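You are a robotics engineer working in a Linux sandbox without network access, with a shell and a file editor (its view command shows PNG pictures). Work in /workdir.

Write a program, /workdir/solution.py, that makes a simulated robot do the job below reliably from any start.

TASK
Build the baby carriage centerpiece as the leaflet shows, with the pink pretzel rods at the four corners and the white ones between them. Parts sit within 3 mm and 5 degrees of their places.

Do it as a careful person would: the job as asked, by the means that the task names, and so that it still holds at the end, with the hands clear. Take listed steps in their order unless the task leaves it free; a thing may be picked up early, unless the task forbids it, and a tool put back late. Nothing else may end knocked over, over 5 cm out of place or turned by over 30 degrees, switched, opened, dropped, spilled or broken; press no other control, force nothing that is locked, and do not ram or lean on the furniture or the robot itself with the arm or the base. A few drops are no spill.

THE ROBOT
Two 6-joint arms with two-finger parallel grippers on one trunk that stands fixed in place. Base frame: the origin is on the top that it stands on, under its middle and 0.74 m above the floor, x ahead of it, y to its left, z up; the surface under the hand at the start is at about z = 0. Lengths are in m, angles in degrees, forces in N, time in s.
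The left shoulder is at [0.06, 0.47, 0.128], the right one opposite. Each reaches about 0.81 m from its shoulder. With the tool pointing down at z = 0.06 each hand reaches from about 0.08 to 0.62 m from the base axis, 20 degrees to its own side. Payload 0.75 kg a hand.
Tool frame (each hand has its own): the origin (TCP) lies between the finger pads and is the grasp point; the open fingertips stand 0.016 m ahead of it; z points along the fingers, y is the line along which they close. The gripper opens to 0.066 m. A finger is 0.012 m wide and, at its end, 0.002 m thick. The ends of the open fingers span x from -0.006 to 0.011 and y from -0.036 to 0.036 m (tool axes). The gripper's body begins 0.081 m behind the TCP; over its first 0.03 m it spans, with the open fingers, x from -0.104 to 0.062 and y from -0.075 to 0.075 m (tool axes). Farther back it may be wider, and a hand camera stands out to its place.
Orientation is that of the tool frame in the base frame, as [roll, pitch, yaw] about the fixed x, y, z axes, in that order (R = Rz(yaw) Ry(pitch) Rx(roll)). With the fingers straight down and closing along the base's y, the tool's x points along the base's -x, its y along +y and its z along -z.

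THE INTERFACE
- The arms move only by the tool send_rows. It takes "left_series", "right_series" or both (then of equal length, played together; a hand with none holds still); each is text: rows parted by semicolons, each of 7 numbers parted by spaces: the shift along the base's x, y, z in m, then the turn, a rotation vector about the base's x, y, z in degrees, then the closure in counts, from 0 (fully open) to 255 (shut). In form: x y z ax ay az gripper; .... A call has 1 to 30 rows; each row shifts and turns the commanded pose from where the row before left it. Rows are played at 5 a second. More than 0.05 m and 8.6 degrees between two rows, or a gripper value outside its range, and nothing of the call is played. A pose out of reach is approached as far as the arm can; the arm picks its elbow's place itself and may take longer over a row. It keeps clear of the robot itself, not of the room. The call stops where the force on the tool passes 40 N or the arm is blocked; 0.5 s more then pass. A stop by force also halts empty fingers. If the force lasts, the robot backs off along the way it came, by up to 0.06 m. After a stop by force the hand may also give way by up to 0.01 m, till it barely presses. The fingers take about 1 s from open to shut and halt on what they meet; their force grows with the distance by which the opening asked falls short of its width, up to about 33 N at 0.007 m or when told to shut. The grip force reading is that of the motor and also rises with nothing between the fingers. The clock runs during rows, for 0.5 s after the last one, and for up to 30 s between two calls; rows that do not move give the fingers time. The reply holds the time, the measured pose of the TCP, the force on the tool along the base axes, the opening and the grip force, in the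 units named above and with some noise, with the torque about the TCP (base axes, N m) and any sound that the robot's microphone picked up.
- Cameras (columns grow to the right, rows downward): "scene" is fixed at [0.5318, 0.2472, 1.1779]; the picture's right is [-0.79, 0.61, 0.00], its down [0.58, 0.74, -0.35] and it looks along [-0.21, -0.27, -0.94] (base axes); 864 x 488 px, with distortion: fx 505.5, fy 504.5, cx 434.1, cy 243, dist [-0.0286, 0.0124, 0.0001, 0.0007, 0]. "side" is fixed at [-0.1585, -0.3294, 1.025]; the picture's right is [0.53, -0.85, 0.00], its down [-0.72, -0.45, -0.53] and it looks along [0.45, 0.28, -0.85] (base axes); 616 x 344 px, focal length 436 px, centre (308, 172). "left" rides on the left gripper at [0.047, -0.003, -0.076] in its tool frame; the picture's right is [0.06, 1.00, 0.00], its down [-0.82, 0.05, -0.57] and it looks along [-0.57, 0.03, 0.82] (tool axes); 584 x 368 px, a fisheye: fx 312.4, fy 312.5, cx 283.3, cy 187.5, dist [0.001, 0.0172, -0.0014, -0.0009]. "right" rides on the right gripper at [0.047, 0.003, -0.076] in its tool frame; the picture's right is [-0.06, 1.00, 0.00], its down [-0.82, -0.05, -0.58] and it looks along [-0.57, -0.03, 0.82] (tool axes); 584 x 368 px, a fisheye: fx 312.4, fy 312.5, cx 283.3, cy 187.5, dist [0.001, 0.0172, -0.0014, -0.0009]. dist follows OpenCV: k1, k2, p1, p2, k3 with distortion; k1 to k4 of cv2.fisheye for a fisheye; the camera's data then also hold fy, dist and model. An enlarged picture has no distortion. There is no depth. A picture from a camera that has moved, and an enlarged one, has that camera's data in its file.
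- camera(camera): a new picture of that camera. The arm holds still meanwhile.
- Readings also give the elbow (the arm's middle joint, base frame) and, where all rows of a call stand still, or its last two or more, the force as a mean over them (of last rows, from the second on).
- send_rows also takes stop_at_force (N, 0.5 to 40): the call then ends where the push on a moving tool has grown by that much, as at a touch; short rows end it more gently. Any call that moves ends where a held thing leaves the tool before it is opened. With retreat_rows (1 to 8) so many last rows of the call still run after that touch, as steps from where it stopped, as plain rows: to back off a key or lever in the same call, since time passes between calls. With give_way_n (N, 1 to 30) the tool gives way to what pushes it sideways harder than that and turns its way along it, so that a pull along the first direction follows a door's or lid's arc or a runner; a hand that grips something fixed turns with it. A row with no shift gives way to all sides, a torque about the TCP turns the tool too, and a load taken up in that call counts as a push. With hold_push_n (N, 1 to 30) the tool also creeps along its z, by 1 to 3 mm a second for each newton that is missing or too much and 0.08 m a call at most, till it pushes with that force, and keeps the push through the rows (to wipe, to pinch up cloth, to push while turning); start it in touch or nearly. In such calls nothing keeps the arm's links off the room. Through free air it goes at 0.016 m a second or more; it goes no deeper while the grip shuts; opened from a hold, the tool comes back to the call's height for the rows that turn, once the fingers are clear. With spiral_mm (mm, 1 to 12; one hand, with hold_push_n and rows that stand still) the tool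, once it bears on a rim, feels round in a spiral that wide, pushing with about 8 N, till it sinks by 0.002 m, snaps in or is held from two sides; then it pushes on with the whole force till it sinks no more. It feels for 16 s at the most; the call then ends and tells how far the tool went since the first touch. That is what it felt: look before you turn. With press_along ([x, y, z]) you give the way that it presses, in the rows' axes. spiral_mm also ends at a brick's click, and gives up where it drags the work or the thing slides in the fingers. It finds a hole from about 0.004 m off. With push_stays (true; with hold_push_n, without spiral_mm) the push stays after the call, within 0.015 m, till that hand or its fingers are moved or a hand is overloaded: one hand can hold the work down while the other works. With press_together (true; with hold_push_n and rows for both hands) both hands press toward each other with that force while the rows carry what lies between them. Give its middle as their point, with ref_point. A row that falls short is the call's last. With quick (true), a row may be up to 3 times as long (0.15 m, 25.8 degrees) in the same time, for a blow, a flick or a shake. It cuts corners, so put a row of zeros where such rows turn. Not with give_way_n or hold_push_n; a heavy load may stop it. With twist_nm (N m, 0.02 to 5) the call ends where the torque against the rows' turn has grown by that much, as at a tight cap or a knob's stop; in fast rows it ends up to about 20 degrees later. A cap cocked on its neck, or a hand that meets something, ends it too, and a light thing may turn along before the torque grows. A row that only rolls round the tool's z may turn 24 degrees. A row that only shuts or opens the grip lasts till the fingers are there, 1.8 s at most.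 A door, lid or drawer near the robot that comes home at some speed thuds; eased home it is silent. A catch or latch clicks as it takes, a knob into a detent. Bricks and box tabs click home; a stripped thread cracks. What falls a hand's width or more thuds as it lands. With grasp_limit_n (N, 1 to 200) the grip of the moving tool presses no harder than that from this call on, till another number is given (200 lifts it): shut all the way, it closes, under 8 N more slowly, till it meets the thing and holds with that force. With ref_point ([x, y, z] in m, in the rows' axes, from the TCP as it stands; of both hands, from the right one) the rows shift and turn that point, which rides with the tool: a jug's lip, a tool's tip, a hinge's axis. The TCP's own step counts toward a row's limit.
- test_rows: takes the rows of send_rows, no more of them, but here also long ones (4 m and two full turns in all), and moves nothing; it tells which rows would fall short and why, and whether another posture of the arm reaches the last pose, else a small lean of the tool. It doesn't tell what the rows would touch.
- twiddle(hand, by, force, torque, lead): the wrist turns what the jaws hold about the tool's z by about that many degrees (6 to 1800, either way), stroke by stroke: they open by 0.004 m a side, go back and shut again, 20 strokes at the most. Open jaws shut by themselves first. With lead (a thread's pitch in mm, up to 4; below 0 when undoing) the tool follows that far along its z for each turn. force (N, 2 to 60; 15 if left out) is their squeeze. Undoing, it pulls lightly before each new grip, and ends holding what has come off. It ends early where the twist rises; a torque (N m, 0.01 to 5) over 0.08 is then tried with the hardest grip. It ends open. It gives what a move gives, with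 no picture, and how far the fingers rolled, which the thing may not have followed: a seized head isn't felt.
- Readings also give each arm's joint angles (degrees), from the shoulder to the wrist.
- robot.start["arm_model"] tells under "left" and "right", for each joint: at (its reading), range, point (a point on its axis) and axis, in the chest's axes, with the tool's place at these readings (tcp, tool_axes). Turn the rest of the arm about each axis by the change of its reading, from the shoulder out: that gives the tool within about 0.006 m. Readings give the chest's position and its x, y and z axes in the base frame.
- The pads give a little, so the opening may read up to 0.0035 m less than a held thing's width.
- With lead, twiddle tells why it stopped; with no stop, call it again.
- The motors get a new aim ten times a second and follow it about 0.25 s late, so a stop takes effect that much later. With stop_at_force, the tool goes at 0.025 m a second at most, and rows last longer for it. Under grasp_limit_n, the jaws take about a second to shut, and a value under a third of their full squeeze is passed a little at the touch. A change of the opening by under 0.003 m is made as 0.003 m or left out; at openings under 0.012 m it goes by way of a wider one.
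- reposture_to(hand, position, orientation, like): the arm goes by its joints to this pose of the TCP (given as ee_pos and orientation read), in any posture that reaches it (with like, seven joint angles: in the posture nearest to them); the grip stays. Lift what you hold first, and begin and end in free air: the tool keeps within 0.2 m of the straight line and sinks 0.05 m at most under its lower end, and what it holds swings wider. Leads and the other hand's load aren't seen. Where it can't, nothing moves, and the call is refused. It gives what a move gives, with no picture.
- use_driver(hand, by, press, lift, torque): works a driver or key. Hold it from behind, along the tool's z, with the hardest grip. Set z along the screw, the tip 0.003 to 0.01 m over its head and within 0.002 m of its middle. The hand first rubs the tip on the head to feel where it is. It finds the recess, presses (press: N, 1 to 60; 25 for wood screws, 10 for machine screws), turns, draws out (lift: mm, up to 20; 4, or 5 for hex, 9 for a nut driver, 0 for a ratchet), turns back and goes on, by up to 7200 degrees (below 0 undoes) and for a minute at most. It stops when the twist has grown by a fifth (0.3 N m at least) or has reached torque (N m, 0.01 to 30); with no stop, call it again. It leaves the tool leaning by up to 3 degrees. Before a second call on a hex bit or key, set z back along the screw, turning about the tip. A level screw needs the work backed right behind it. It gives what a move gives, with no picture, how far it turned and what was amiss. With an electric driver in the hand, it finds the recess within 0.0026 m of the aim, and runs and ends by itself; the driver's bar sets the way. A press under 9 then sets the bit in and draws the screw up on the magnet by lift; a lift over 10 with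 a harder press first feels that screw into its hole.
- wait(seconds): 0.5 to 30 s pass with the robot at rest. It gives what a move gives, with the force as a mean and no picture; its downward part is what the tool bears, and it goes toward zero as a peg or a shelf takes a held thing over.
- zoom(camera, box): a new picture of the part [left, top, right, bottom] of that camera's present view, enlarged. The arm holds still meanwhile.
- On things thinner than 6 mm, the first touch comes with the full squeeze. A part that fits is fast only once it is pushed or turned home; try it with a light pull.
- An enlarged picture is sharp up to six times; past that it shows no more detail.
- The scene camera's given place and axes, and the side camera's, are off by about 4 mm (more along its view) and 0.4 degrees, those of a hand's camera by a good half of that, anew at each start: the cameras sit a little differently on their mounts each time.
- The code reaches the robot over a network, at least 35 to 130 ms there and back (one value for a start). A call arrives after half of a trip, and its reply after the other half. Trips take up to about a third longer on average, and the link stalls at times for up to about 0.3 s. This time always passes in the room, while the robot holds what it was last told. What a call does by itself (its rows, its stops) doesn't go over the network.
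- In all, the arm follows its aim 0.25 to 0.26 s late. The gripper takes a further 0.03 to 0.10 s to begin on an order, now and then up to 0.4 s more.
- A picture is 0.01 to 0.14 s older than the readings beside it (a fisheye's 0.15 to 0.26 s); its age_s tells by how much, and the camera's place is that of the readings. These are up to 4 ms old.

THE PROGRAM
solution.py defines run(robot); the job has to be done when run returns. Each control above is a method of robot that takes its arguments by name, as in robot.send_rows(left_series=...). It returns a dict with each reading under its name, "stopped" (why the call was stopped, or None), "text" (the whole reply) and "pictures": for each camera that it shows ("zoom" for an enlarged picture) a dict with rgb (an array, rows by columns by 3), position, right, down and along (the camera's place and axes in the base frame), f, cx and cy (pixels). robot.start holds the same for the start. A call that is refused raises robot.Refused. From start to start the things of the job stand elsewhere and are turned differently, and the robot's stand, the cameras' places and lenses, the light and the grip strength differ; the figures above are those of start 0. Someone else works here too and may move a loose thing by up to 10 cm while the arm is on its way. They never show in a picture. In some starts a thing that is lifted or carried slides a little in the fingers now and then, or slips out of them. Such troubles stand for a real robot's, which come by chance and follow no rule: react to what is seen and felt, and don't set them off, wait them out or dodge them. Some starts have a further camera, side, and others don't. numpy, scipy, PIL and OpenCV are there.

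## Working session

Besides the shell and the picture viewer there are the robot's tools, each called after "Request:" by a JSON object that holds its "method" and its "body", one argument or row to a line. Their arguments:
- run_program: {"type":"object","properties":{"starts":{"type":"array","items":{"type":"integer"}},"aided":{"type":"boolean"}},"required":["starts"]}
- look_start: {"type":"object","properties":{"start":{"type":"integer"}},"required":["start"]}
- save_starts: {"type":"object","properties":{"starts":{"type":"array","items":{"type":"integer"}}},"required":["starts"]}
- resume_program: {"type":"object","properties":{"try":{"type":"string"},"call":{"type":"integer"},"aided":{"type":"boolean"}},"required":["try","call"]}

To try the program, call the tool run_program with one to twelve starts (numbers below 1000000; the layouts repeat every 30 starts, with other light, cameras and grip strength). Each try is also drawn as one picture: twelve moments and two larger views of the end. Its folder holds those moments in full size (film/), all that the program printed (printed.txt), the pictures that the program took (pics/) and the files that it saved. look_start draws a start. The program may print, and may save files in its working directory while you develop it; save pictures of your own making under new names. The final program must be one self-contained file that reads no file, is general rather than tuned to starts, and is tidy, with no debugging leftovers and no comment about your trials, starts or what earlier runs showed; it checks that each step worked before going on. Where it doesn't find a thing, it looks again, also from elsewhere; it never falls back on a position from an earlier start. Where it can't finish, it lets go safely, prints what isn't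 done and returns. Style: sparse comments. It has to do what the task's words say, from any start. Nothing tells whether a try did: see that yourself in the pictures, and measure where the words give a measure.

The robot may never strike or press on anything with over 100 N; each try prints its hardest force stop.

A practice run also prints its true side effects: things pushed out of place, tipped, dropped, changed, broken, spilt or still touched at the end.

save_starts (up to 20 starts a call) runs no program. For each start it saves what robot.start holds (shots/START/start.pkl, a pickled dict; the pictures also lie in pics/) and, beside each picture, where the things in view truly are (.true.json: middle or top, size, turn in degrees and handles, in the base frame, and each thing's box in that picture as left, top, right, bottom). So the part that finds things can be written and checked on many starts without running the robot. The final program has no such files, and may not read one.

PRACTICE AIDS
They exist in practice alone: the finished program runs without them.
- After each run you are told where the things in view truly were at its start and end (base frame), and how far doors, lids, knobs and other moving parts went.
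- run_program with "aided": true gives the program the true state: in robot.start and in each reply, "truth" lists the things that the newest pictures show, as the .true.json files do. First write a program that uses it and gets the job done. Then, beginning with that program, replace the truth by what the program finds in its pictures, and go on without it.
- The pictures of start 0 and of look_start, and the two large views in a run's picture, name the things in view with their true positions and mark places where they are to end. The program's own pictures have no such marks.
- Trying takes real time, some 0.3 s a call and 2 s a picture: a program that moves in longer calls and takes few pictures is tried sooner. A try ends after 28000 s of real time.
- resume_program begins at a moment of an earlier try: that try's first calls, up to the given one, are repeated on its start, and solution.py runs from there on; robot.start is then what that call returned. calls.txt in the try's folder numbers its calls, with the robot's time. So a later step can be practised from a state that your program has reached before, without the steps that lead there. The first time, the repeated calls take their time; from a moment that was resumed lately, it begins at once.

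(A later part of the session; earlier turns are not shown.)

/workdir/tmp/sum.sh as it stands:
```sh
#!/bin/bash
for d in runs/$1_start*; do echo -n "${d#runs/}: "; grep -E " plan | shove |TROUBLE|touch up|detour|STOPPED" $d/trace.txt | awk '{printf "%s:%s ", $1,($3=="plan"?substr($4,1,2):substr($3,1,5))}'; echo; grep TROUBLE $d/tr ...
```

Request:
{"method": "run_program", "body": {
  "starts": [124,126,129,133,134,136,137,139,150,157,160,168]
}}

```text
start 124: the program ran to its end; ended at 1624 s after 973 calls; force stops 0; side effects: none; picture: runs/027_start124/film.png
truly, at the start (base frame, m): carriage chassis middle [0.378, 0.032, 0.056], turned -91.0 degrees; long side panel middle [0.362, 0.317, 0.035], turned -79.0 degrees; short end panel middle [0.302, 0.356, 0.035], turned -79.0 degrees; long side panel middle [0.413, 0.326, 0.035], turned -79.0 degrees; short end panel middle [0.32, 0.258, 0.035], turned -79.0 degrees; carriage wheel middle [0.209, 0.334, 0.035], turned -79.0 degrees; carriage wheel middle [0.226, 0.245, 0.035], turned -79.0 degrees; carriage wheel middle [0.254, 0.342, 0.035], turned -79.0 degrees; carriage wheel middle [0.27, 0.254, 0.035], turned -79.0 degrees; carriage deck middle [0.564, -0.227, 0.026], turned -115.0 degrees; carriage hood middle [0.371, -0.138, 0.03], turned -81.0 degrees; carriage handle middle [0.176, -0.159, 0.005], turned -171.0 degrees; heart sign middle [0.295, -0.284, 0.113], turned -56.0 degrees; pink pretzel rod middle [0.197, -0.314, 0.073], turned -56.0 degrees; white pretzel rod middle [0.233, -0.289, 0.073], turned -56.0 degrees; pink pretzel rod middle [0.256, -0.322, 0.073], turned -56.0 degrees
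truly, at the end (base frame, m): carriage chassis middle [0.272, -0.034, 0.056], turned 40.0 degrees; long side panel middle [0.298, -0.063, 0.072], turned 41.0 degrees; short end panel middle [0.207, -0.089, 0.072], turned 131.0 degrees; long side panel middle [0.247, -0.003, 0.072], turned 40.0 degrees; short end panel middle [0.338, 0.022, 0.072], turned 130.0 degrees; carriage wheel middle [0.192, -0.026, 0.029], turned 41.0 degrees; carriage wheel middle [0.266, -0.113, 0.029], turned 41.0 degrees; carriage wheel middle [0.278, 0.046, 0.029], turned -139.0 degrees; carriage wheel middle [0.352, -0.041, 0.029], turned -140.0 degrees; carriage deck middle [0.273, -0.033, 0.126], turned -140.0 degrees; carriage hood middle [0.325, 0.011, 0.156], turned -140.0 degrees; carriage handle middle [0.193, -0.099, 0.144], turned -140.0 degrees; heart sign middle [0.257, -0.046, 0.211], turned 40.0 degrees; pink pretzel rod middle [0.207, -0.044, 0.171], turned 33.0 degrees; white pretzel rod middle [0.28, -0.071, 0.171], turned -19.0 degrees; pink pretzel rod middle [0.25, -0.096, 0.171], turned 10.0 degrees
The carriage is built.
real 2640s cpu 196s calls 973

start 126: the program ran to its end; ended at 2475 s after 1511 calls; force stops 0; side effects: none; picture: runs/027_start126/film.png
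truly, at the start (base frame, m): carriage chassis middle [0.36, 0.048, 0.056], turned -90.0 degrees; long side panel middle [0.367, 0.284, 0.035], turned -89.0 degrees; short end panel middle [0.314, 0.333, 0.035], turned -89.0 degrees; long side panel middle [0.419, 0.285, 0.035], turned -89.0 degrees; short end panel middle [0.316, 0.233, 0.035], turned -89.0 degrees; carriage wheel middle [0.22, 0.326, 0.035], turned -89.0 degrees; carriage wheel middle [0.221, 0.236, 0.035], turned -89.0 degrees; carriage wheel middle [0.265, 0.327, 0.035], turned -89.0 degrees; carriage wheel middle [0.266, 0.237, 0.035], turned -89.0 degrees; carriage deck middle [0.509, -0.325, 0.026], turned -96.0 degrees; carriage hood middle [0.335, -0.144, 0.03], turned -59.0 degrees; carriage handle middle [0.362, -0.496, 0.005], turned 71.0 degrees; heart sign middle [0.308, -0.36, 0.113], turned -87.0 degrees; pink pretzel rod middle [0.208, -0.335, 0.073], turned -87.0 degrees; white pretzel rod middle [0.252, -0.333, 0.073], turned -87.0 degrees; pink pretzel rod middle [0.254, -0.373, 0.073], turned -87.0 degrees
truly, at the end (base frame, m): carriage chassis middle [0.189, -0.05, 0.056], turned 20.0 degrees; long side panel middle [0.202, -0.087, 0.072], turned 20.0 degrees; short end panel middle [0.108, -0.08, 0.072], turned 110.0 degrees; long side panel middle [0.174, -0.014, 0.072], turned 20.0 degrees; short end panel middle [0.269, -0.02, 0.072], turned 110.0 degrees; carriage wheel middle [0.116, -0.016, 0.029], turned 20.0 degrees; carriage wheel middle [0.155, -0.122, 0.029], turned 20.0 degrees; carriage wheel middle [0.222, 0.022, 0.029], turned 20.0 degrees; carriage wheel middle [0.26, -0.084, 0.029], turned 20.0 degrees; carriage deck middle [0.188, -0.05, 0.126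], turned -160.0 degrees; carriage hood middle [0.251, -0.026, 0.156], turned -160.0 degrees; carriage handle middle [0.091, -0.085, 0.144], turned -160.0 degrees; heart sign middle [0.171, -0.057, 0.211], turned 20.0 degrees; pink pretzel rod middle [0.121, -0.037, 0.171], turned -10.0 degrees; white pretzel rod middle [0.181, -0.088, 0.171], turned -55.0 degrees; pink pretzel rod middle [0.146, -0.101, 0.171], turned -9.0 degrees
The carriage is built.
real 3976s cpu 339s calls 1511

start 129: the program ran to its end; ended at 1861 s after 1161 calls; force stops 0; side effects: none; picture: runs/027_start129/film.png
truly, at the start (base frame, m): carriage chassis middle [0.259, 0.0, 0.056], turned 61.0 degrees; long side panel middle [0.359, 0.309, 0.035], turned -79.0 degrees; short end panel middle [0.299, 0.348, 0.035], turned -79.0 degrees; long side panel middle [0.41, 0.319, 0.035], turned -79.0 degrees; short end panel middle [0.317, 0.25, 0.035], turned -79.0 degrees; carriage wheel middle [0.206, 0.326, 0.035], turned -79.0 degrees; carriage wheel middle [0.223, 0.237, 0.035], turned -79.0 degrees; carriage wheel middle [0.251, 0.334, 0.035], turned -79.0 degrees; carriage wheel middle [0.267, 0.246, 0.035], turned -79.0 degrees; carriage deck middle [0.477, -0.282, 0.026], turned -105.0 degrees; carriage hood middle [0.292, -0.189, 0.03], turned -118.0 degrees; carriage handle middle [0.586, -0.484, 0.005], turned 141.0 degrees; heart sign middle [0.349, -0.369, 0.113], turned -98.0 degrees; pink pretzel rod middle [0.256, -0.325, 0.073], turned -98.0 degrees; white pretzel rod middle [0.299, -0.332, 0.073], turned -98.0 degrees; pink pretzel rod middle [0.293, -0.371, 0.073], turned -98.0 degrees
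truly, at the end (base frame, m): carriage chassis middle [0.224, -0.031, 0.056], turned -152.0 degrees; long side panel middle [0.242, -0.066, 0.072], turned -152.0 degrees; short end panel middle [0.149, -0.071, 0.072], turned 118.0 degrees; long side panel middle [0.206, 0.004, 0.072], turned 28.0 degrees; short end panel middle [0.301, 0.009, 0.072], turned 118.0 degrees; carriage wheel middle [0.149, -0.008, 0.029], turned 28.0 degrees; carriage wheel middle [0.201, -0.108, 0.029], turned 28.0 degrees; carriage wheel middle [0.247, 0.045, 0.029], turned 28.0 degrees; carriage wheel middle [0.3, -0.055, 0.029], turned -152.0 degrees; carriage deck middle [0.223, -0.031, 0.126], turned -152.0 degrees; carriage hood middle [0.284, 0.002, 0.156], turned -152.0 degrees; carriage handle middle [0.132, -0.079, 0.144], turned -152.0 degrees; heart sign middle [0.203, -0.041, 0.211], turned -152.0 degrees; pink pretzel rod middle [0.156, -0.028, 0.171], turned -152.0 degrees; white pretzel rod middle [0.222, -0.07, 0.171], turned -32.0 degrees; pink pretzel rod middle [0.187, -0.088, 0.171], turned 0.0 degrees
The carriage is built.
real 2971s cpu 239s calls 1161

start 133: the program ran to its end; ended at 1999 s after 1273 calls; force stops 0; side effects: none; picture: runs/027_start133/film.png
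truly, at the start (base frame, m): carriage chassis middle [0.215, -0.028, 0.056], turned 175.0 degrees; long side panel middle [0.381, 0.24, 0.035], turned -112.0 degrees; short end panel middle [0.351, 0.306, 0.035], turned -112.0 degrees; long side panel middle [0.43, 0.221, 0.035], turned -112.0 degrees; short end panel middle [0.314, 0.213, 0.035], turned -112.0 degrees; carriage wheel middle [0.261, 0.336, 0.035], turned -112.0 degrees; carriage wheel middle [0.228, 0.253, 0.035], turned -112.0 degrees; carriage wheel middle [0.303, 0.32, 0.035], turned -112.0 degrees; carriage wheel middle [0.27, 0.236, 0.035], turned -112.0 degrees; carriage deck middle [0.507, -0.33, 0.026], turned 14.0 degrees; carriage hood middle [0.384, -0.115, 0.03], turned -85.0 degrees; carriage handle middle [0.211, -0.434, 0.019], turned 97.0 degrees; heart sign middle [0.344, -0.326, 0.113], turned -96.0 degrees; pink pretzel rod middle [0.249, -0.286, 0.073], turned -96.0 degrees; white pretzel rod middle [0.293, -0.29, 0.073], turned -96.0 degrees; pink pretzel rod middle [0.289, -0.33, 0.073], turned -96.0 degrees
truly, at the end (base frame, m): carriage chassis middle [0.233, -0.029, 0.056], turned 28.0 degrees; long side panel middle [0.251, -0.064, 0.072], turned 28.0 degrees; short end panel middle [0.309, 0.011, 0.072], turned 118.0 degrees; long side panel middle [0.215, 0.006, 0.072], turned -152.0 degrees; short end panel middle [0.156, -0.069, 0.072], turned 118.0 degrees; carriage wheel middle [0.209, -0.105, 0.029], turned -152.0 degrees; carriage wheel middle [0.156, -0.004, 0.029], turned 28.0 degrees; carriage wheel middle [0.308, -0.052, 0.029], turned -152.0 degrees; carriage wheel middle [0.255, 0.048, 0.029], turned -154.0 degrees; carriage deck middle [0.233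, -0.029, 0.126], turned -152.0 degrees; carriage hood middle [0.293, 0.004, 0.156], turned -152.0 degrees; carriage handle middle [0.142, -0.078, 0.144], turned -152.0 degrees; heart sign middle [0.217, -0.037, 0.211], turned -152.0 degrees; pink pretzel rod middle [0.266, -0.05, 0.171], turned 163.0 degrees; white pretzel rod middle [0.231, -0.068, 0.171], turned -31.0 degrees; pink pretzel rod middle [0.198, -0.087, 0.171], turned -17.0 degrees
The carriage is built.
real 3211s cpu 253s calls 1273

start 134: the program ran to its end; ended at 2577 s after 1369 calls; force stops 0; side effects: none; picture: runs/027_start134/film.png
truly, at the start (base frame, m): carriage chassis middle [0.376, -0.006, 0.056], turned 78.0 degrees; long side panel middle [0.376, 0.28, 0.035], turned -86.0 degrees; short end panel middle [0.321, 0.327, 0.035], turned -86.0 degrees; long side panel middle [0.428, 0.284, 0.035], turned -86.0 degrees; short end panel middle [0.327, 0.227, 0.035], turned -86.0 degrees; carriage wheel middle [0.227, 0.316, 0.035], turned -86.0 degrees; carriage wheel middle [0.232, 0.226, 0.035], turned -86.0 degrees; carriage wheel middle [0.272, 0.319, 0.035], turned -86.0 degrees; carriage wheel middle [0.277, 0.229, 0.035], turned -86.0 degrees; carriage deck middle [0.535, -0.364, 0.026], turned -48.0 degrees; carriage hood middle [0.301, -0.206, 0.03], turned -51.0 degrees; carriage handle middle [0.171, -0.164, 0.005], turned 77.0 degrees; heart sign middle [0.345, -0.385, 0.113], turned -97.0 degrees; pink pretzel rod middle [0.251, -0.343, 0.073], turned -97.0 degrees; white pretzel rod middle [0.295, -0.349, 0.073], turned -97.0 degrees; pink pretzel rod middle [0.29, -0.388, 0.073], turned -97.0 degrees
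truly, at the end (base frame, m): carriage chassis middle [0.336, -0.023, 0.056], turned 35.0 degrees; long side panel middle [0.314, 0.009, 0.072], turned -146.0 degrees; short end panel middle [0.407, 0.025, 0.072], turned -55.0 degrees; long side panel middle [0.358, -0.056, 0.072], turned -146.0 degrees; short end panel middle [0.264, -0.072, 0.072], turned -55.0 degrees; carriage wheel middle [0.322, -0.101, 0.029], turned -145.0 degrees; carriage wheel middle [0.35, 0.055, 0.029], turned -145.0 degrees; carriage wheel middle [0.414, -0.038, 0.029], turned -145.0 degrees; carriage wheel middle [0.257, -0.007, 0.029], turned 35.0 degrees; carriage deck middle [0.336, -0.023, 0.126], turned 35.0 degrees; carriage hood middle [0.282, -0.051, 0.156], turned -130.0 degrees; carriage handle middle [0.421, 0.036, 0.144], turned 35.0 degrees; heart sign middle [0.355, -0.011, 0.211], turned -145.0 degrees; pink pretzel rod middle [0.302, -0.005, 0.171], turned -71.0 degrees; white pretzel rod middle [0.322, -0.033, 0.171], turned 35.0 degrees; pink pretzel rod middle [0.342, -0.062, 0.171], turned -10.0 degrees
Stopped: there is no way to fit the hood.
Not in place: hood (1).
real 4110s cpu 621s calls 1369

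start 136: the program ran to its end; ended at 1768 s after 1031 calls; force stops 0; side effects: none; picture: runs/027_start136/film.png
truly, at the start (base frame, m): carriage chassis middle [0.304, 0.011, 0.056], turned 91.0 degrees; long side panel middle [0.35, 0.282, 0.035], turned -86.0 degrees; short end panel middle [0.294, 0.328, 0.035], turned -86.0 degrees; long side panel middle [0.401, 0.285, 0.035], turned -86.0 degrees; short end panel middle [0.301, 0.228, 0.035], turned -86.0 degrees; carriage wheel middle [0.2, 0.317, 0.035], turned -86.0 degrees; carriage wheel middle [0.206, 0.227, 0.035], turned -86.0 degrees; carriage wheel middle [0.245, 0.32, 0.035], turned -86.0 degrees; carriage wheel middle [0.251, 0.23, 0.035], turned -86.0 degrees; carriage deck middle [0.461, -0.333, 0.026], turned -104.0 degrees; carriage hood middle [0.363, -0.147, 0.03], turned -83.0 degrees; carriage handle middle [0.25, -0.199, 0.005], turned -95.0 degrees; heart sign middle [0.336, -0.367, 0.113], turned -93.0 degrees; pink pretzel rod middle [0.239, -0.332, 0.073], turned -93.0 degrees; white pretzel rod middle [0.283, -0.334, 0.073], turned -93.0 degrees; pink pretzel rod middle [0.281, -0.374, 0.073], turned -93.0 degrees
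truly, at the end (base frame, m): carriage chassis middle [0.259, -0.038, 0.056], turned -136.0 degrees; long side panel middle [0.285, -0.067, 0.072], turned 44.0 degrees; short end panel middle [0.196, -0.097, 0.072], turned 134.0 degrees; long side panel middle [0.232, -0.01, 0.072], turned 43.0 degrees; short end panel middle [0.321, 0.021, 0.072], turned 134.0 degrees; carriage wheel middle [0.179, -0.036, 0.029], turned 42.0 degrees; carriage wheel middle [0.257, -0.118, 0.029], turned 44.0 degrees; carriage wheel middle [0.26, 0.041, 0.029], turned 43.0 degrees; carriage wheel middle [0.338, -0.041, 0.029], turned -137.0 degrees; carriage deck middle [0.258, -0.039, 0.126], turned -136.0 degrees; carriage hood middle [0.308, 0.009, 0.156], turned -136.0 degrees; carriage handle middle [0.184, -0.111, 0.144], turned -136.0 degrees; heart sign middle [0.245, -0.054, 0.211], turned -135.0 degrees; pink pretzel rod middle [0.193, -0.054, 0.171], turned -166.0 degrees; white pretzel rod middle [0.268, -0.077, 0.171], turned -15.0 degrees; pink pretzel rod middle [0.24, -0.103, 0.171], turned 14.0 degrees
The carriage is built.
real 2753s cpu 238s calls 1031

start 137: the program ran to its end; ended at 1953 s after 1214 calls; force stops 0; side effects: none; picture: runs/027_start137/film.png
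truly, at the start (base frame, m): carriage chassis middle [0.386, 0.003, 0.056], turned 99.0 degrees; long side panel middle [0.309, 0.271, 0.035], turned -112.0 degrees; short end panel middle [0.279, 0.336, 0.035], turned -112.0 degrees; long side panel middle [0.357, 0.252, 0.035], turned -112.0 degrees; short end panel middle [0.242, 0.243, 0.035], turned -112.0 degrees; carriage wheel middle [0.189, 0.367, 0.035], turned -112.0 degrees; carriage wheel middle [0.156, 0.283, 0.035], turned -112.0 degrees; carriage wheel middle [0.231, 0.35, 0.035], turned -112.0 degrees; carriage wheel middle [0.198, 0.266, 0.035], turned -112.0 degrees; carriage deck middle [0.55, -0.221, 0.026], turned 171.0 degrees; carriage hood middle [0.265, -0.174, 0.03], turned -64.0 degrees; carriage handle middle [0.119, -0.076, 0.005], turned -75.0 degrees; heart sign middle [0.292, -0.336, 0.113], turned -66.0 degrees; pink pretzel rod middle [0.19, -0.349, 0.073], turned -66.0 degrees; white pretzel rod middle [0.23, -0.331, 0.073], turned -66.0 degrees; pink pretzel rod middle [0.246, -0.367, 0.073], turned -66.0 degrees
truly, at the end (base frame, m): carriage chassis middle [0.256, -0.01, 0.056], turned 9.0 degrees; long side panel middle [0.25, 0.029, 0.072], turned 9.0 degrees; short end panel middle [0.341, 0.003, 0.072], turned -81.0 degrees; long side panel middle [0.262, -0.049, 0.072], turned -171.0 degrees; short end panel middle [0.171, -0.023, 0.072], turned -81.0 degrees; carriage wheel middle [0.192, 0.036, 0.029], turned 9.0 degrees; carriage wheel middle [0.32, -0.057, 0.029], turned -171.0 degrees; carriage wheel middle [0.209, -0.074, 0.029], turned -171.0 degrees; carriage wheel middle [0.302, 0.054, 0.029], turned 9.0 degrees; carriage deck middle [0.255, -0.01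, 0.126], turned -171.0 degrees; carriage hood middle [0.322, 0.0, 0.156], turned -171.0 degrees; carriage handle middle [0.153, -0.026, 0.144], turned -171.0 degrees; heart sign middle [0.236, -0.014, 0.211], turned 9.0 degrees; pink pretzel rod middle [0.279, -0.041, 0.171], turned -51.0 degrees; white pretzel rod middle [0.241, -0.046, 0.171], turned 10.0 degrees; pink pretzel rod middle [0.203, -0.053, 0.171], turned -36.0 degrees
The carriage is built.
real 3274s cpu 239s calls 1214

start 139: the program ran to its end; ended at 2053 s after 1347 calls; force stops 0; side effects: none; picture: runs/027_start139/film.png
truly, at the start (base frame, m): carriage chassis middle [0.19, -0.073, 0.056], turned -2.0 degrees; long side panel middle [0.398, 0.273, 0.035], turned -82.0 degrees; short end panel middle [0.34, 0.315, 0.035], turned -82.0 degrees; long side panel middle [0.45, 0.28, 0.035], turned -82.0 degrees; short end panel middle [0.354, 0.216, 0.035], turned -82.0 degrees; carriage wheel middle [0.246, 0.297, 0.035], turned -82.0 degrees; carriage wheel middle [0.259, 0.207, 0.035], turned -82.0 degrees; carriage wheel middle [0.291, 0.303, 0.035], turned -82.0 degrees; carriage wheel middle [0.304, 0.214, 0.035], turned -82.0 degrees; carriage deck middle [0.465, -0.256, 0.026], turned -92.0 degrees; carriage hood middle [0.37, -0.081, 0.03], turned -66.0 degrees; carriage handle middle [0.093, -0.227, 0.005], turned -98.0 degrees; heart sign middle [0.361, -0.354, 0.113], turned -92.0 degrees; pink pretzel rod middle [0.263, -0.32, 0.073], turned -92.0 degrees; white pretzel rod middle [0.307, -0.322, 0.073], turned -92.0 degrees; pink pretzel rod middle [0.306, -0.362, 0.073], turned -92.0 degrees
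truly, at the end (base frame, m): carriage chassis middle [0.229, -0.052, 0.056], turned -159.0 degrees; long side panel middle [0.243, -0.088, 0.072], turned -159.0 degrees; short end panel middle [0.149, -0.082, 0.072], turned 111.0 degrees; long side panel middle [0.216, -0.015, 0.072], turned 21.0 degrees; short end panel middle [0.31, -0.021, 0.072], turned 111.0 degrees; carriage wheel middle [0.157, -0.019, 0.029], turned -160.0 degrees; carriage wheel middle [0.301, -0.085, 0.029], turned 21.0 degrees; carriage wheel middle [0.196, -0.124, 0.029], turned 21.0 degrees; carriage wheel middle [0.262, 0.021, 0.029], turned 22.0 degrees; carriage deck middle [0.229, -0.051, 0.126], turned -159.0 degrees; carriage hood middle [0.293, -0.027, 0.156], turned -159.0 degrees; carriage handle middle [0.133, -0.087, 0.144], turned -159.0 degrees; heart sign middle [0.211, -0.058, 0.211], turned -159.0 degrees; pink pretzel rod middle [0.164, -0.039, 0.171], turned 170.0 degrees; white pretzel rod middle [0.246, -0.045, 0.171], turned 6.0 degrees; pink pretzel rod middle [0.188, -0.103, 0.171], turned -9.0 degrees
The carriage is built.
real 3417s cpu 269s calls 1347

start 150: the program ran to its end; ended at 1829 s after 1132 calls; force stops 0; side effects: none; picture: runs/027_start150/film.png
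truly, at the start (base frame, m): carriage chassis middle [0.307, -0.012, 0.056], turned -140.0 degrees; long side panel middle [0.338, 0.28, 0.035], turned -65.0 degrees; short end panel middle [0.27, 0.303, 0.035], turned -65.0 degrees; long side panel middle [0.385, 0.302, 0.035], turned -65.0 degrees; short end panel middle [0.312, 0.213, 0.035], turned -65.0 degrees; carriage wheel middle [0.186, 0.259, 0.035], turned -65.0 degrees; carriage wheel middle [0.223, 0.177, 0.035], turned -65.0 degrees; carriage wheel middle [0.226, 0.278, 0.035], turned -65.0 degrees; carriage wheel middle [0.264, 0.196, 0.035], turned -65.0 degrees; carriage deck middle [0.533, -0.305, 0.026], turned 126.0 degrees; carriage hood middle [0.319, -0.228, 0.03], turned -76.0 degrees; carriage handle middle [0.12, -0.174, 0.005], turned -150.0 degrees; heart sign middle [0.373, -0.353, 0.113], turned -98.0 degrees; pink pretzel rod middle [0.28, -0.31, 0.073], turned -98.0 degrees; white pretzel rod middle [0.323, -0.316, 0.073], turned -98.0 degrees; pink pretzel rod middle [0.318, -0.355, 0.073], turned -98.0 degrees
truly, at the end (base frame, m): carriage chassis middle [0.222, -0.035, 0.056], turned 11.0 degrees; long side panel middle [0.229, -0.074, 0.072], turned 11.0 degrees; short end panel middle [0.138, -0.051, 0.072], turned 101.0 degrees; long side panel middle [0.216, 0.003, 0.072], turned 11.0 degrees; short end panel middle [0.307, -0.019, 0.072], turned -79.0 degrees; carriage wheel middle [0.178, -0.102, 0.029], turned 11.0 degrees; carriage wheel middle [0.288, -0.081, 0.029], turned -169.0 degrees; carriage wheel middle [0.157, 0.009, 0.029], turned 10.0 degrees; carriage wheel middle [0.267, 0.031, 0.029], turned 11.0 degrees; carriage deck middle [0.223, -0.035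, 0.126], turned -170.0 degrees; carriage hood middle [0.289, -0.023, 0.156], turned -170.0 degrees; carriage handle middle [0.121, -0.054, 0.144], turned -170.0 degrees; heart sign middle [0.203, -0.038, 0.211], turned -171.0 degrees; pink pretzel rod middle [0.16, -0.013, 0.171], turned 166.0 degrees; white pretzel rod middle [0.209, -0.072, 0.171], turned -49.0 degrees; pink pretzel rod middle [0.172, -0.08, 0.171], turned -19.0 degrees
The carriage is built.
real 2952s cpu 208s calls 1132

start 157: the program ran to its end; ended at 2108 s after 1285 calls; force stops 0; side effects: none; picture: runs/027_start157/film.png
truly, at the start (base frame, m): carriage chassis middle [0.316, -0.019, 0.056], turned -149.0 degrees; long side panel middle [0.314, 0.275, 0.035], turned -112.0 degrees; short end panel middle [0.285, 0.341, 0.035], turned -112.0 degrees; long side panel middle [0.363, 0.256, 0.035], turned -112.0 degrees; short end panel middle [0.248, 0.248, 0.035], turned -112.0 degrees; carriage wheel middle [0.195, 0.371, 0.035], turned -112.0 degrees; carriage wheel middle [0.161, 0.288, 0.035], turned -112.0 degrees; carriage wheel middle [0.236, 0.355, 0.035], turned -112.0 degrees; carriage wheel middle [0.203, 0.271, 0.035], turned -112.0 degrees; carriage deck middle [0.532, -0.277, 0.026], turned 21.0 degrees; carriage hood middle [0.342, -0.223, 0.03], turned -108.0 degrees; carriage handle middle [0.219, -0.181, 0.005], turned -16.0 degrees; heart sign middle [0.287, -0.346, 0.113], turned -77.0 degrees; pink pretzel rod middle [0.185, -0.338, 0.073], turned -77.0 degrees; white pretzel rod middle [0.228, -0.329, 0.073], turned -77.0 degrees; pink pretzel rod middle [0.236, -0.368, 0.073], turned -77.0 degrees
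truly, at the end (base frame, m): carriage chassis middle [0.227, -0.028, 0.056], turned 27.0 degrees; long side panel middle [0.245, -0.063, 0.072], turned 27.0 degrees; short end panel middle [0.151, -0.066, 0.072], turned 117.0 degrees; long side panel middle [0.21, 0.007, 0.072], turned 27.0 degrees; short end panel middle [0.304, 0.011, 0.072], turned 117.0 degrees; carriage wheel middle [0.252, 0.048, 0.029], turned 27.0 degrees; carriage wheel middle [0.303, -0.052, 0.029], turned -153.0 degrees; carriage wheel middle [0.203, -0.103, 0.029], turned -153.0 degrees; carriage wheel middle [0.152, -0.003, 0.029], turned 26.0 degrees; carriage deck middle [0.227, -0.028, 0.126], turned -153.0 degrees; carriage hood middle [0.287, 0.002, 0.156], turned -153.0 degrees; carriage handle middle [0.135, -0.076, 0.144], turned -153.0 degrees; heart sign middle [0.209, -0.038, 0.211], turned 27.0 degrees; pink pretzel rod middle [0.258, -0.052, 0.171], turned -18.0 degrees; white pretzel rod middle [0.225, -0.067, 0.171], turned -33.0 degrees; pink pretzel rod middle [0.192, -0.085, 0.171], turned -3.0 degrees
The carriage is built.
real 3341s cpu 270s calls 1285

start 160: the program ran to its end; ended at 1959 s after 1134 calls; force stops 0; side effects: none; picture: runs/027_start160/film.png
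truly, at the start (base frame, m): carriage chassis middle [0.242, 0.009, 0.056], turned 86.0 degrees; long side panel middle [0.359, 0.302, 0.035], turned -82.0 degrees; short end panel middle [0.301, 0.344, 0.035], turned -82.0 degrees; long side panel middle [0.411, 0.308, 0.035], turned -82.0 degrees; short end panel middle [0.314, 0.245, 0.035], turned -82.0 degrees; carriage wheel middle [0.208, 0.327, 0.035], turned -82.0 degrees; carriage wheel middle [0.22, 0.238, 0.035], turned -82.0 degrees; carriage wheel middle [0.252, 0.333, 0.035], turned -82.0 degrees; carriage wheel middle [0.264, 0.244, 0.035], turned -82.0 degrees; carriage deck middle [0.415, -0.24, 0.026], turned -90.0 degrees; carriage hood middle [0.389, -0.042, 0.03], turned -122.0 degrees; carriage handle middle [0.312, -0.494, 0.005], turned 144.0 degrees; heart sign middle [0.313, -0.278, 0.113], turned -90.0 degrees; pink pretzel rod middle [0.215, -0.249, 0.073], turned -90.0 degrees; white pretzel rod middle [0.259, -0.248, 0.073], turned -90.0 degrees; pink pretzel rod middle [0.259, -0.288, 0.073], turned -90.0 degrees
truly, at the end (base frame, m): carriage chassis middle [0.22, -0.031, 0.056], turned 65.0 degrees; long side panel middle [0.184, -0.015, 0.072], turned -115.0 degrees; short end panel middle [0.256, 0.047, 0.072], turned -25.0 degrees; long side panel middle [0.255, -0.048, 0.072], turned -115.0 degrees; short end panel middle [0.183, -0.11, 0.072], turned -25.0 degrees; carriage wheel middle [0.247, -0.106, 0.029], turned -115.0 degrees; carriage wheel middle [0.144, -0.058, 0.029], turned 65.0 degrees; carriage wheel middle [0.193, 0.043, 0.029], turned 65.0 degrees; carriage wheel middle [0.294, -0.005, 0.029], turned -116.0 degrees; carriage deck middle [0.219, -0.032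, 0.126], turned 64.0 degrees; carriage hood middle [0.189, -0.093, 0.156], turned 64.0 degrees; carriage handle middle [0.264, 0.062, 0.144], turned 64.0 degrees; heart sign middle [0.227, -0.014, 0.211], turned -115.0 degrees; pink pretzel rod middle [0.181, -0.032, 0.171], turned 109.0 degrees; white pretzel rod middle [0.212, -0.047, 0.171], turned 65.0 degrees; pink pretzel rod middle [0.243, -0.062, 0.171], turned 34.0 degrees
The carriage is built.
real 3164s cpu 304s calls 1134

start 168: the program ran to its end; ended at 2017 s after 1223 calls; force stops 0; side effects: none; picture: runs/027_start168/film.png
truly, at the start (base frame, m): carriage chassis middle [0.353, -0.003, 0.056], turned 51.0 degrees; long side panel middle [0.347, 0.292, 0.035], turned -93.0 degrees; short end panel middle [0.298, 0.345, 0.035], turned -93.0 degrees; long side panel middle [0.399, 0.289, 0.035], turned -93.0 degrees; short end panel middle [0.293, 0.245, 0.035], turned -93.0 degrees; carriage wheel middle [0.203, 0.345, 0.035], turned -93.0 degrees; carriage wheel middle [0.198, 0.255, 0.035], turned -93.0 degrees; carriage wheel middle [0.248, 0.343, 0.035], turned -93.0 degrees; carriage wheel middle [0.243, 0.253, 0.035], turned -93.0 degrees; carriage deck middle [0.511, -0.352, 0.026], turned -17.0 degrees; carriage hood middle [0.204, -0.187, 0.03], turned -75.0 degrees; carriage handle middle [0.256, -0.51, 0.005], turned 0.0 degrees; heart sign middle [0.31, -0.323, 0.113], turned -94.0 degrees; pink pretzel rod middle [0.214, -0.286, 0.073], turned -94.0 degrees; white pretzel rod middle [0.258, -0.289, 0.073], turned -94.0 degrees; pink pretzel rod middle [0.255, -0.329, 0.073], turned -94.0 degrees
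truly, at the end (base frame, m): carriage chassis middle [0.218, -0.031, 0.056], turned -151.0 degrees; long side panel middle [0.237, -0.065, 0.072], turned 29.0 degrees; short end panel middle [0.143, -0.073, 0.072], turned 118.0 degrees; long side panel middle [0.2, 0.004, 0.072], turned 29.0 degrees; short end panel middle [0.294, 0.01, 0.072], turned 119.0 degrees; carriage wheel middle [0.197, -0.108, 0.029], turned -151.0 degrees; carriage wheel middle [0.142, -0.009, 0.029], turned -151.0 degrees; carriage wheel middle [0.24, 0.046, 0.029], turned 29.0 degrees; carriage wheel middle [0.295, -0.054, 0.029], turned 29.0 degrees; carriage deck middle [0.219, -0.031, 0.126], turned -152.0 degrees; carriage hood middle [0.278, 0.002, 0.156], turned -152.0 degrees; carriage handle middle [0.127, -0.08, 0.144], turned -152.0 degrees; heart sign middle [0.201, -0.04, 0.211], turned -152.0 degrees; pink pretzel rod middle [0.25, -0.053, 0.171], turned 148.0 degrees; white pretzel rod middle [0.217, -0.07, 0.171], turned -46.0 degrees; pink pretzel rod middle [0.183, -0.088, 0.171], turned -1.0 degrees
The carriage is built.
real 3247s cpu 277s calls 1223
```

```bash
cd /workdir; tmp/sum.sh 027 8 | cut -c1-420; grep -n "hood" runs/027_start134/trace.txt | cut -c1-170 | head -70
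```

```text
027_start124: 22:shove 40:lo 82:lo 126:en 168:en 215:de 266:shove 288:wh 321:wh 362:shove 392:wh 428:wh 474:ho 512:ha 548:wh 582:wh 617:wh 651:wh 690:pi 729:pi 775:pi 813:pi 855:si 
027_start126: 30:shove 49:lo 102:touch 102:lo 146:touch 146:lo 186:lo 231:en 276:en 319:de 364:shove 385:wh 418:wh 458:shove 484:wh 521:wh 561:shove 597:ho 639:ha 679:wh 718:wh 753:wh 789:wh 841:pi 876:pi 911:pi 954:pi 1012:touch 1042:si 1257:touch 1279:touch 1300:wh 1335:touch 1358:touch 1422:touch 
027_start129: 22:lo 64:lo 108:en 145:en 192:de 233:shove 255:wh 289:wh 328:shove 362:touch 383:wh 424:wh 463:shove 493:ho 531:ha 569:wh 604:wh 639:wh 674:wh 714:pi 748:pi 802:pi 836:pi 839:TROUB 847:pi 890:si 1086:touch 
839 1387s TROUBLE the rod rack is not where it was
027_start133: 22:lo 64:lo 116:en 155:en 200:de 265:shove 290:wh 326:wh 366:shove 397:shove 432:touch 452:wh 487:wh 540:shove 574:ho 635:detou 658:ha 697:wh 730:wh 765:wh 799:wh 835:pi 870:pi 908:touch 929:pi 974:pi 1021:si 
027_start134: 58:shove 76:lo 115:lo 159:en 196:en 239:de 286:shove 307:wh 340:wh 380:shove 409:touch 428:wh 463:wh 506:shove 542:touch 564:ho 588:TROUB 588:ho 630:touch 636:TROUB 642:touch 675:ho 714:touch 739:touch 763:ho 822:shove 853:TROUB 882:TROUB 910:shove 915:TROUB 920:shove 925:TROUB 933:ha 936:TROUB 936:ha 969:wh 1002:wh 1040:wh 1075:wh 1120:pi 1162:pi 1179:TROUB 1179:pi 1204:pi 1243:pi 1282:si 1350:TROUB 13
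588 1018s TROUBLE the hood or the carriage has shifted
636 1126s TROUBLE the hood is not where it was
853 1560s TROUBLE the wheel is not where it was
882 1622s TROUBLE the hood is not where it was
915 1696s TROUBLE the hood is not where it was
925 1696s TROUBLE the hood is not where it was
936 1789s TROUBLE the handle lies differently than was thought
1179 2213s TROUBLE the pink rod or the carriage has shifted
027_start136: 23:shove 40:lo 92:lo 153:en 189:en 233:de 237:TROUB 242:de 291:shove 313:wh 351:wh 390:shove 426:touch 447:wh 483:wh 525:ho 540:stopp 541:TROUB 548:ho 590:detou 610:ha 648:wh 680:wh 715:wh 751:wh 789:pi 823:pi 856:pi 893:pi 935:si 
237 334s TROUBLE the deck is not where it was
541 944s TROUBLE the hood slipped out of the fingers
027_start137: 20:shove 37:lo 76:lo 126:en 161:en 205:de 248:shove 269:wh 313:wh 354:shove 387:touch 408:touch 430:wh 460:wh 506:wh 546:touch 575:ho 616:ha 655:wh 694:wh 728:wh 767:wh 808:pi 841:pi 884:pi 896:TROUB 896:pi 940:pi 987:si 1053:touch 1115:touch 1141:touch 1141:wh 
896 1473s TROUBLE the right arm is held up
027_start139: 25:shove 44:lo 86:lo 133:en 175:en 220:de 267:shove 286:wh 321:wh 365:shove 392:wh 436:wh 527:ho 569:ha 616:wh 654:wh 694:wh 729:wh 768:pi 805:pi 844:pi 887:pi 925:si 1147:touch 1147:wh 
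027_start150: 22:shove 37:lo 74:lo 122:en 160:en 205:de 248:shove 269:wh 300:wh 343:shove 372:wh 411:wh 449:shove 482:ho 521:ha 577:wh 614:wh 647:wh 684:wh 721:pi 765:pi 801:pi 850:pi 889:si 
027_start157: 24:shove 40:lo 78:lo 118:en 154:en 197:de 201:TROUB 207:de 252:shove 272:wh 306:wh 346:shove 377:touch 400:touch 400:shove 433:touch 451:touch 451:wh 520:wh 563:touch 591:touch 614:wh 668:shove 708:touch 729:ho 767:ha 804:wh 837:wh 871:wh 910:wh 957:pi 996:pi 1036:pi 1074:pi 1115:si 
201 289s TROUBLE the deck is not where it was
027_start160: 20:shove 36:lo 72:lo 118:en 153:en 200:de 242:wh 277:wh 328:shove 355:wh 393:wh 434:touch 455:touch 482:shove 517:ho 557:shove 591:touch 615:touch 638:ha 672:TROUB 672:ha 685:TROUB 685:ha 696:TROUB 696:ha 709:TROUB 709:ha 755:wh 791:wh 822:wh 855:wh 891:pi 927:pi 958:pi 993:pi 1029:si 
672 1237s TROUBLE the handle is not seen in the fingers
685 1258s TROUBLE the handle is not seen in the fingers
696 1278s TROUBLE the handle is not seen in the fingers
709 1298s TROUBLE the handle is not seen in the fingers
027_start168: 22:shove 41:lo 118:lo 165:en 201:en 248:de 271:TROUB 271:de 303:shove 325:wh 360:wh 403:shove 438:touch 438:wh 476:touch 476:wh 511:touch 530:wh 565:wh 609:shove 647:touch 670:ho 707:shove 740:ha 778:wh 816:touch 835:wh 880:wh 918:wh 957:pi 998:pi 1034:pi 1081:pi 1120:si 
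271 387s TROUBLE the right arm is held up
6:17 13s survey scene hood 0.34
9:23 13s survey side hood 0.18
11:26 34s survey right hood 0.17
13:30 43s survey right hood 0.22
15:36 56s survey left hood 0.25
17:42 71s survey left hood 0.13
19:45 77s survey right hood 0.56
29:58 92s rethink hood 1 0.49 0.45 [0.13 0.87 1.46 2.64 0.16 0.05]
70:159 243s rethink hood 1 0.56 0.57 [-1.65  0.06  0.4   0.43  0.1  -0.07]
106:239 357s rethink hood 1 0.57 0.57 [-0.84  0.01  0.22  0.25  0.07  0.03]
125:286 422s rethink hood 1 0.59 0.59 [-0.78  0.4  -0.28 -0.01 -0.05 -0.04]
158:380 583s rethink hood 1 0.48 0.52 [-4.07 -0.47 -2.29 -0.17 -0.13 -0.15]
206:506 830s rethink hood 1 0.58 0.59 [-1.38 -0.04  0.34  0.24  0.09 -0.02]
232:564 958s plan hood right 1.0 [-68.   0.  26.] tilt 45.0
233:569 981s rethink hood 1 0.26 0.44 [-4.6  -1.54 -4.99  1.35 -1.82 -1.34]
234:572 984s close in hood 0.81 [ -0.44   1.45 -46.46   0.07  -0.26   0.22]
235:574 986s close in hood 0.82 [ -1.71   0.35 -22.66   0.45  -0.35   0.32]
236:579 994s gripped hood 56.7 [-0.43 -0.63 -0.23  0.15  0.12 -0.05]
239:586 1018s rethink hood 2 0.61 0.62 [-0.01 -0.01  0.02 -0.02  0.01 -0.01]
240:587 1018s rethink hood 1 0.13 0.61 [ 5.05 -3.59 15.95  4.22  2.69  0.52]
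243:588 1018s TROUBLE the hood or the carriage has shifted
244:588 1018s plan hood right 1.26 [-68.   0.  26.] tilt 47.33
246:593 1038s rethink hood 1 0.16 0.76 [ -4.08   2.4  -10.62  -3.74  -3.49  -0.53]
249:596 1042s rethink hood 1 0.15 0.77 [ 3.15 -0.88 17.55  4.09  2.9   0.18]
251:597 1042s rethink hood 1 0.49 0.67 [ 1.04 -0.61 -4.2  -0.88  0.32  0.17]
253:600 1048s rethink hood 1 0.17 0.5 [-0.49 -0.05 -9.33 -6.6  -6.07  0.08]
254:600 1048s rethink hood 1 0.17 0.76 [ -1.74  -0.22 -14.17  -3.86  -2.84  -0.21]
256:601 1048s rethink hood 1 0.18 0.77 [ 2.38 -0.92 16.4   3.59  3.15  0.02]
259:605 1057s rethink hood 1 0.17 0.54 [-0.27  0.48 -8.87 -0.84 -5.72  0.24]
261:606 1057s rethink hood 1 0.17 0.77 [ 1.59 -0.57 12.12  2.32  3.97 -0.25]
264:609 1062s rethink hood 1 0.22 0.58 [ 0.03  0.5  -8.28 -0.24 -5.79  0.39]
266:610 1062s rethink hood 1 0.19 0.74 [ 2.54 -0.05 15.25  3.05  2.82 -0.11]
269:613 1067s rethink hood 1 0.23 0.21 [-1.57 -0.67  8.11 -0.72  3.93  0.65]
270:613 1067s rethink hood 1 0.23 0.56 [-0.41 -0.62 -8.18 -5.08 -5.5  -0.03]
272:614 1067s rethink hood 1 0.16 0.77 [ 1.4   0.53 11.63  3.27  3.11  0.11]
276:617 1072s rethink hood 1 0.16 0.2 [-0.84 -0.09  3.66 -0.99  1.23  0.8 ]
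277:617 1072s rethink hood 1 0.16 0.81 [ -0.8   -1.08 -10.95  -3.09  -3.07  -0.08]
279:618 1072s rethink hood 1 0.36 0.78 [ 1.27  0.65 12.4   3.02  3.02  0.01]
282:622 1080s inspect hood True [  0.79  -1.68 -12.36  -1.5  -10.15  -0.31] 4.58 10.26 doubt 0.5
285:626 1094s rethink hood 1 0.14 0.4 [ 3.45 -0.64  9.42  1.28  4.64  1.5 ]
288:630 1107s rethink hood 1 0.12 0.52 [ 0.7  -0.88  7.37  3.89  4.23 -0.29]
290:630 1107s inspect hood True [-2.65 -0.01 -6.37  0.68 -6.96 -1.19] 6.3 7.1 doubt 0.32
291:630 1107s touch up hood 0.01 -4.43 2.8
293:636 1126s rethink hood 1 0.22 0.4 [ 0.37 -0.41 -7.    0.04 -1.78 -2.16]
294:636 1126s close in hood 0.0 [  0.56  -0.16 -44.26  -0.02  -0.    -0.08]
295:636 1126s TROUBLE the hood is not where it was
298:642 1138s touch up hood 0.11 -3.95 1.39
300:648 1156s rethink hood 1 0.29 0.88 [-1.05  1.89 -6.69 -0.91 -2.56 -0.83]
302:648 1156s close in hood 1.0 [ -6.87  -3.24 -49.83  -0.93   2.51  -0.51]
303:650 1159s close in hood 0.87 [ -2.77  -0.11 -22.22   0.12  -0.06   0.07]
304:654 1166s gripped hood 56.7 [-0.18 -0.2  -0.53 -0.23 -0.05 -0.21]
306:657 1171s rethink hood 2 0.61 0.61 [ 0.02 -0.03  0.   -0.03 -0.02 -0.01]
307:658 1171s rethink hood 1 0.3 0.64 [-0.08 -1.8   5.17  2.2   5.14 -0.27]
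309:659 1171s rethink hood 1 0.32 0.6 [ 0.61  0.4   4.98 -0.01  7.5  -0.96]
312:662 1178s rethink hood 2 0.32 0.3 [-0.96  0.25  3.18 -1.17  0.98  1.32]
313:662 1178s rethink hood 2 0.34 0.62 [ -0.55   2.15 -13.71  -1.12 -10.36  -1.13]
315:663 1178s rethink hood 1 0.27 0.64 [ 3.58  0.68  8.21  3.22  0.71 -0.45]
317:664 1178s rethink hood 1 0.39 0.73 [-0.17 -0.76  3.14 -1.91  8.88  0.46]
320:668 1190s inspect hood True [  2.34   2.   -13.17  -2.33  -9.43  -1.18] 4.15 9.79 doubt 0.34
323:671 1195s rethink hood 1 0.1 0.47 [ 0.34 -1.48 10.32  1.38  2.26  0.69]
325:673 1202s rethink hood 1 0.24 0.47 [-3.05  0.97  2.28  0.74  1.65  0.22]
327:675 1209s rethink hood 1 0.23 0.53 [ 0.09 -2.48  9.14  2.02  1.35  0.68]
329:675 1209s inspect hood True [-0.09 -0.65 -4.33 -0.   -7.81  0.88] 4.22 7.86 doubt 0.28
330:675 1209s plan hood right 0.11 [-68.   0.  26.] tilt 15.0
332:683 1232s close in hood 0.9 [ -2.22  -1.86 -52.25  -0.55   0.88  -0.39]
333:685 1235s close in hood 0.88 [  0.13   0.01 -22.19  -0.05   0.23  -0.15]
334:691 1244s gripped hood 56.7 [ 0.91 -0.12  1.73  0.05  0.06 -0.29]
337:696 1256s rethink hood 2 0.75 0.75 [ 0.03 -0.03 -0.01 -0.06 -0.02 -0.07]
339:700 1264s rethink hood 2 0.71 0.72 [-0.02 -0.04 -0.02 -0.06  0.05 -0.05]
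341:703 1269s rethink hood 2 0.71 0.71 [-0.04  0.05  0.01  0.06  0.03  0.04]
```

View /workdir/runs/027_start134/film.png

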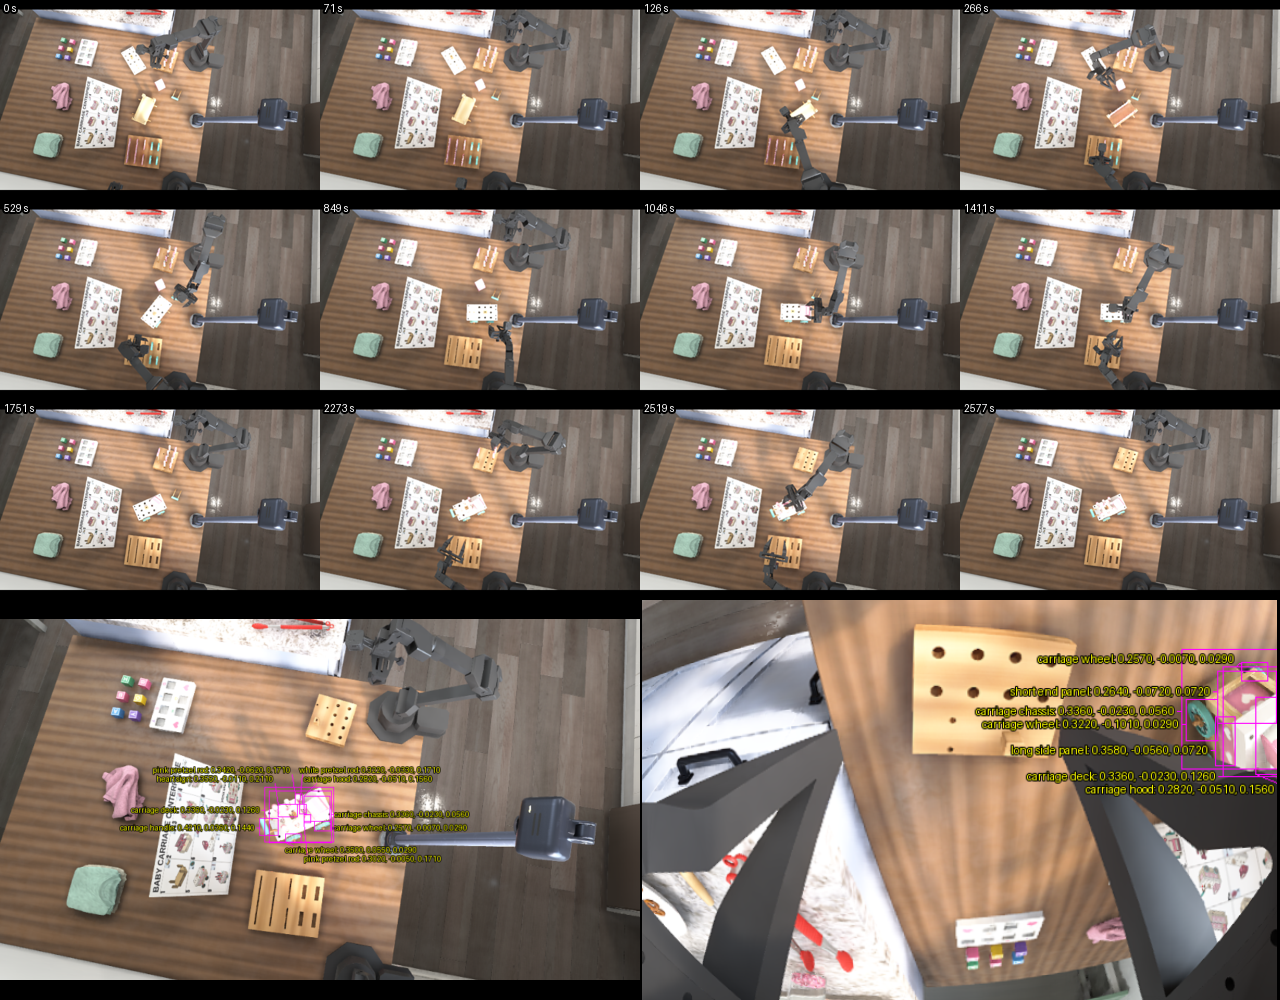

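```bash
cd /workdir && ./py rv.py 027_start134 17 45 569 572 574 586 587 597 622 s=500 c=3
```

```text
(no output)
```

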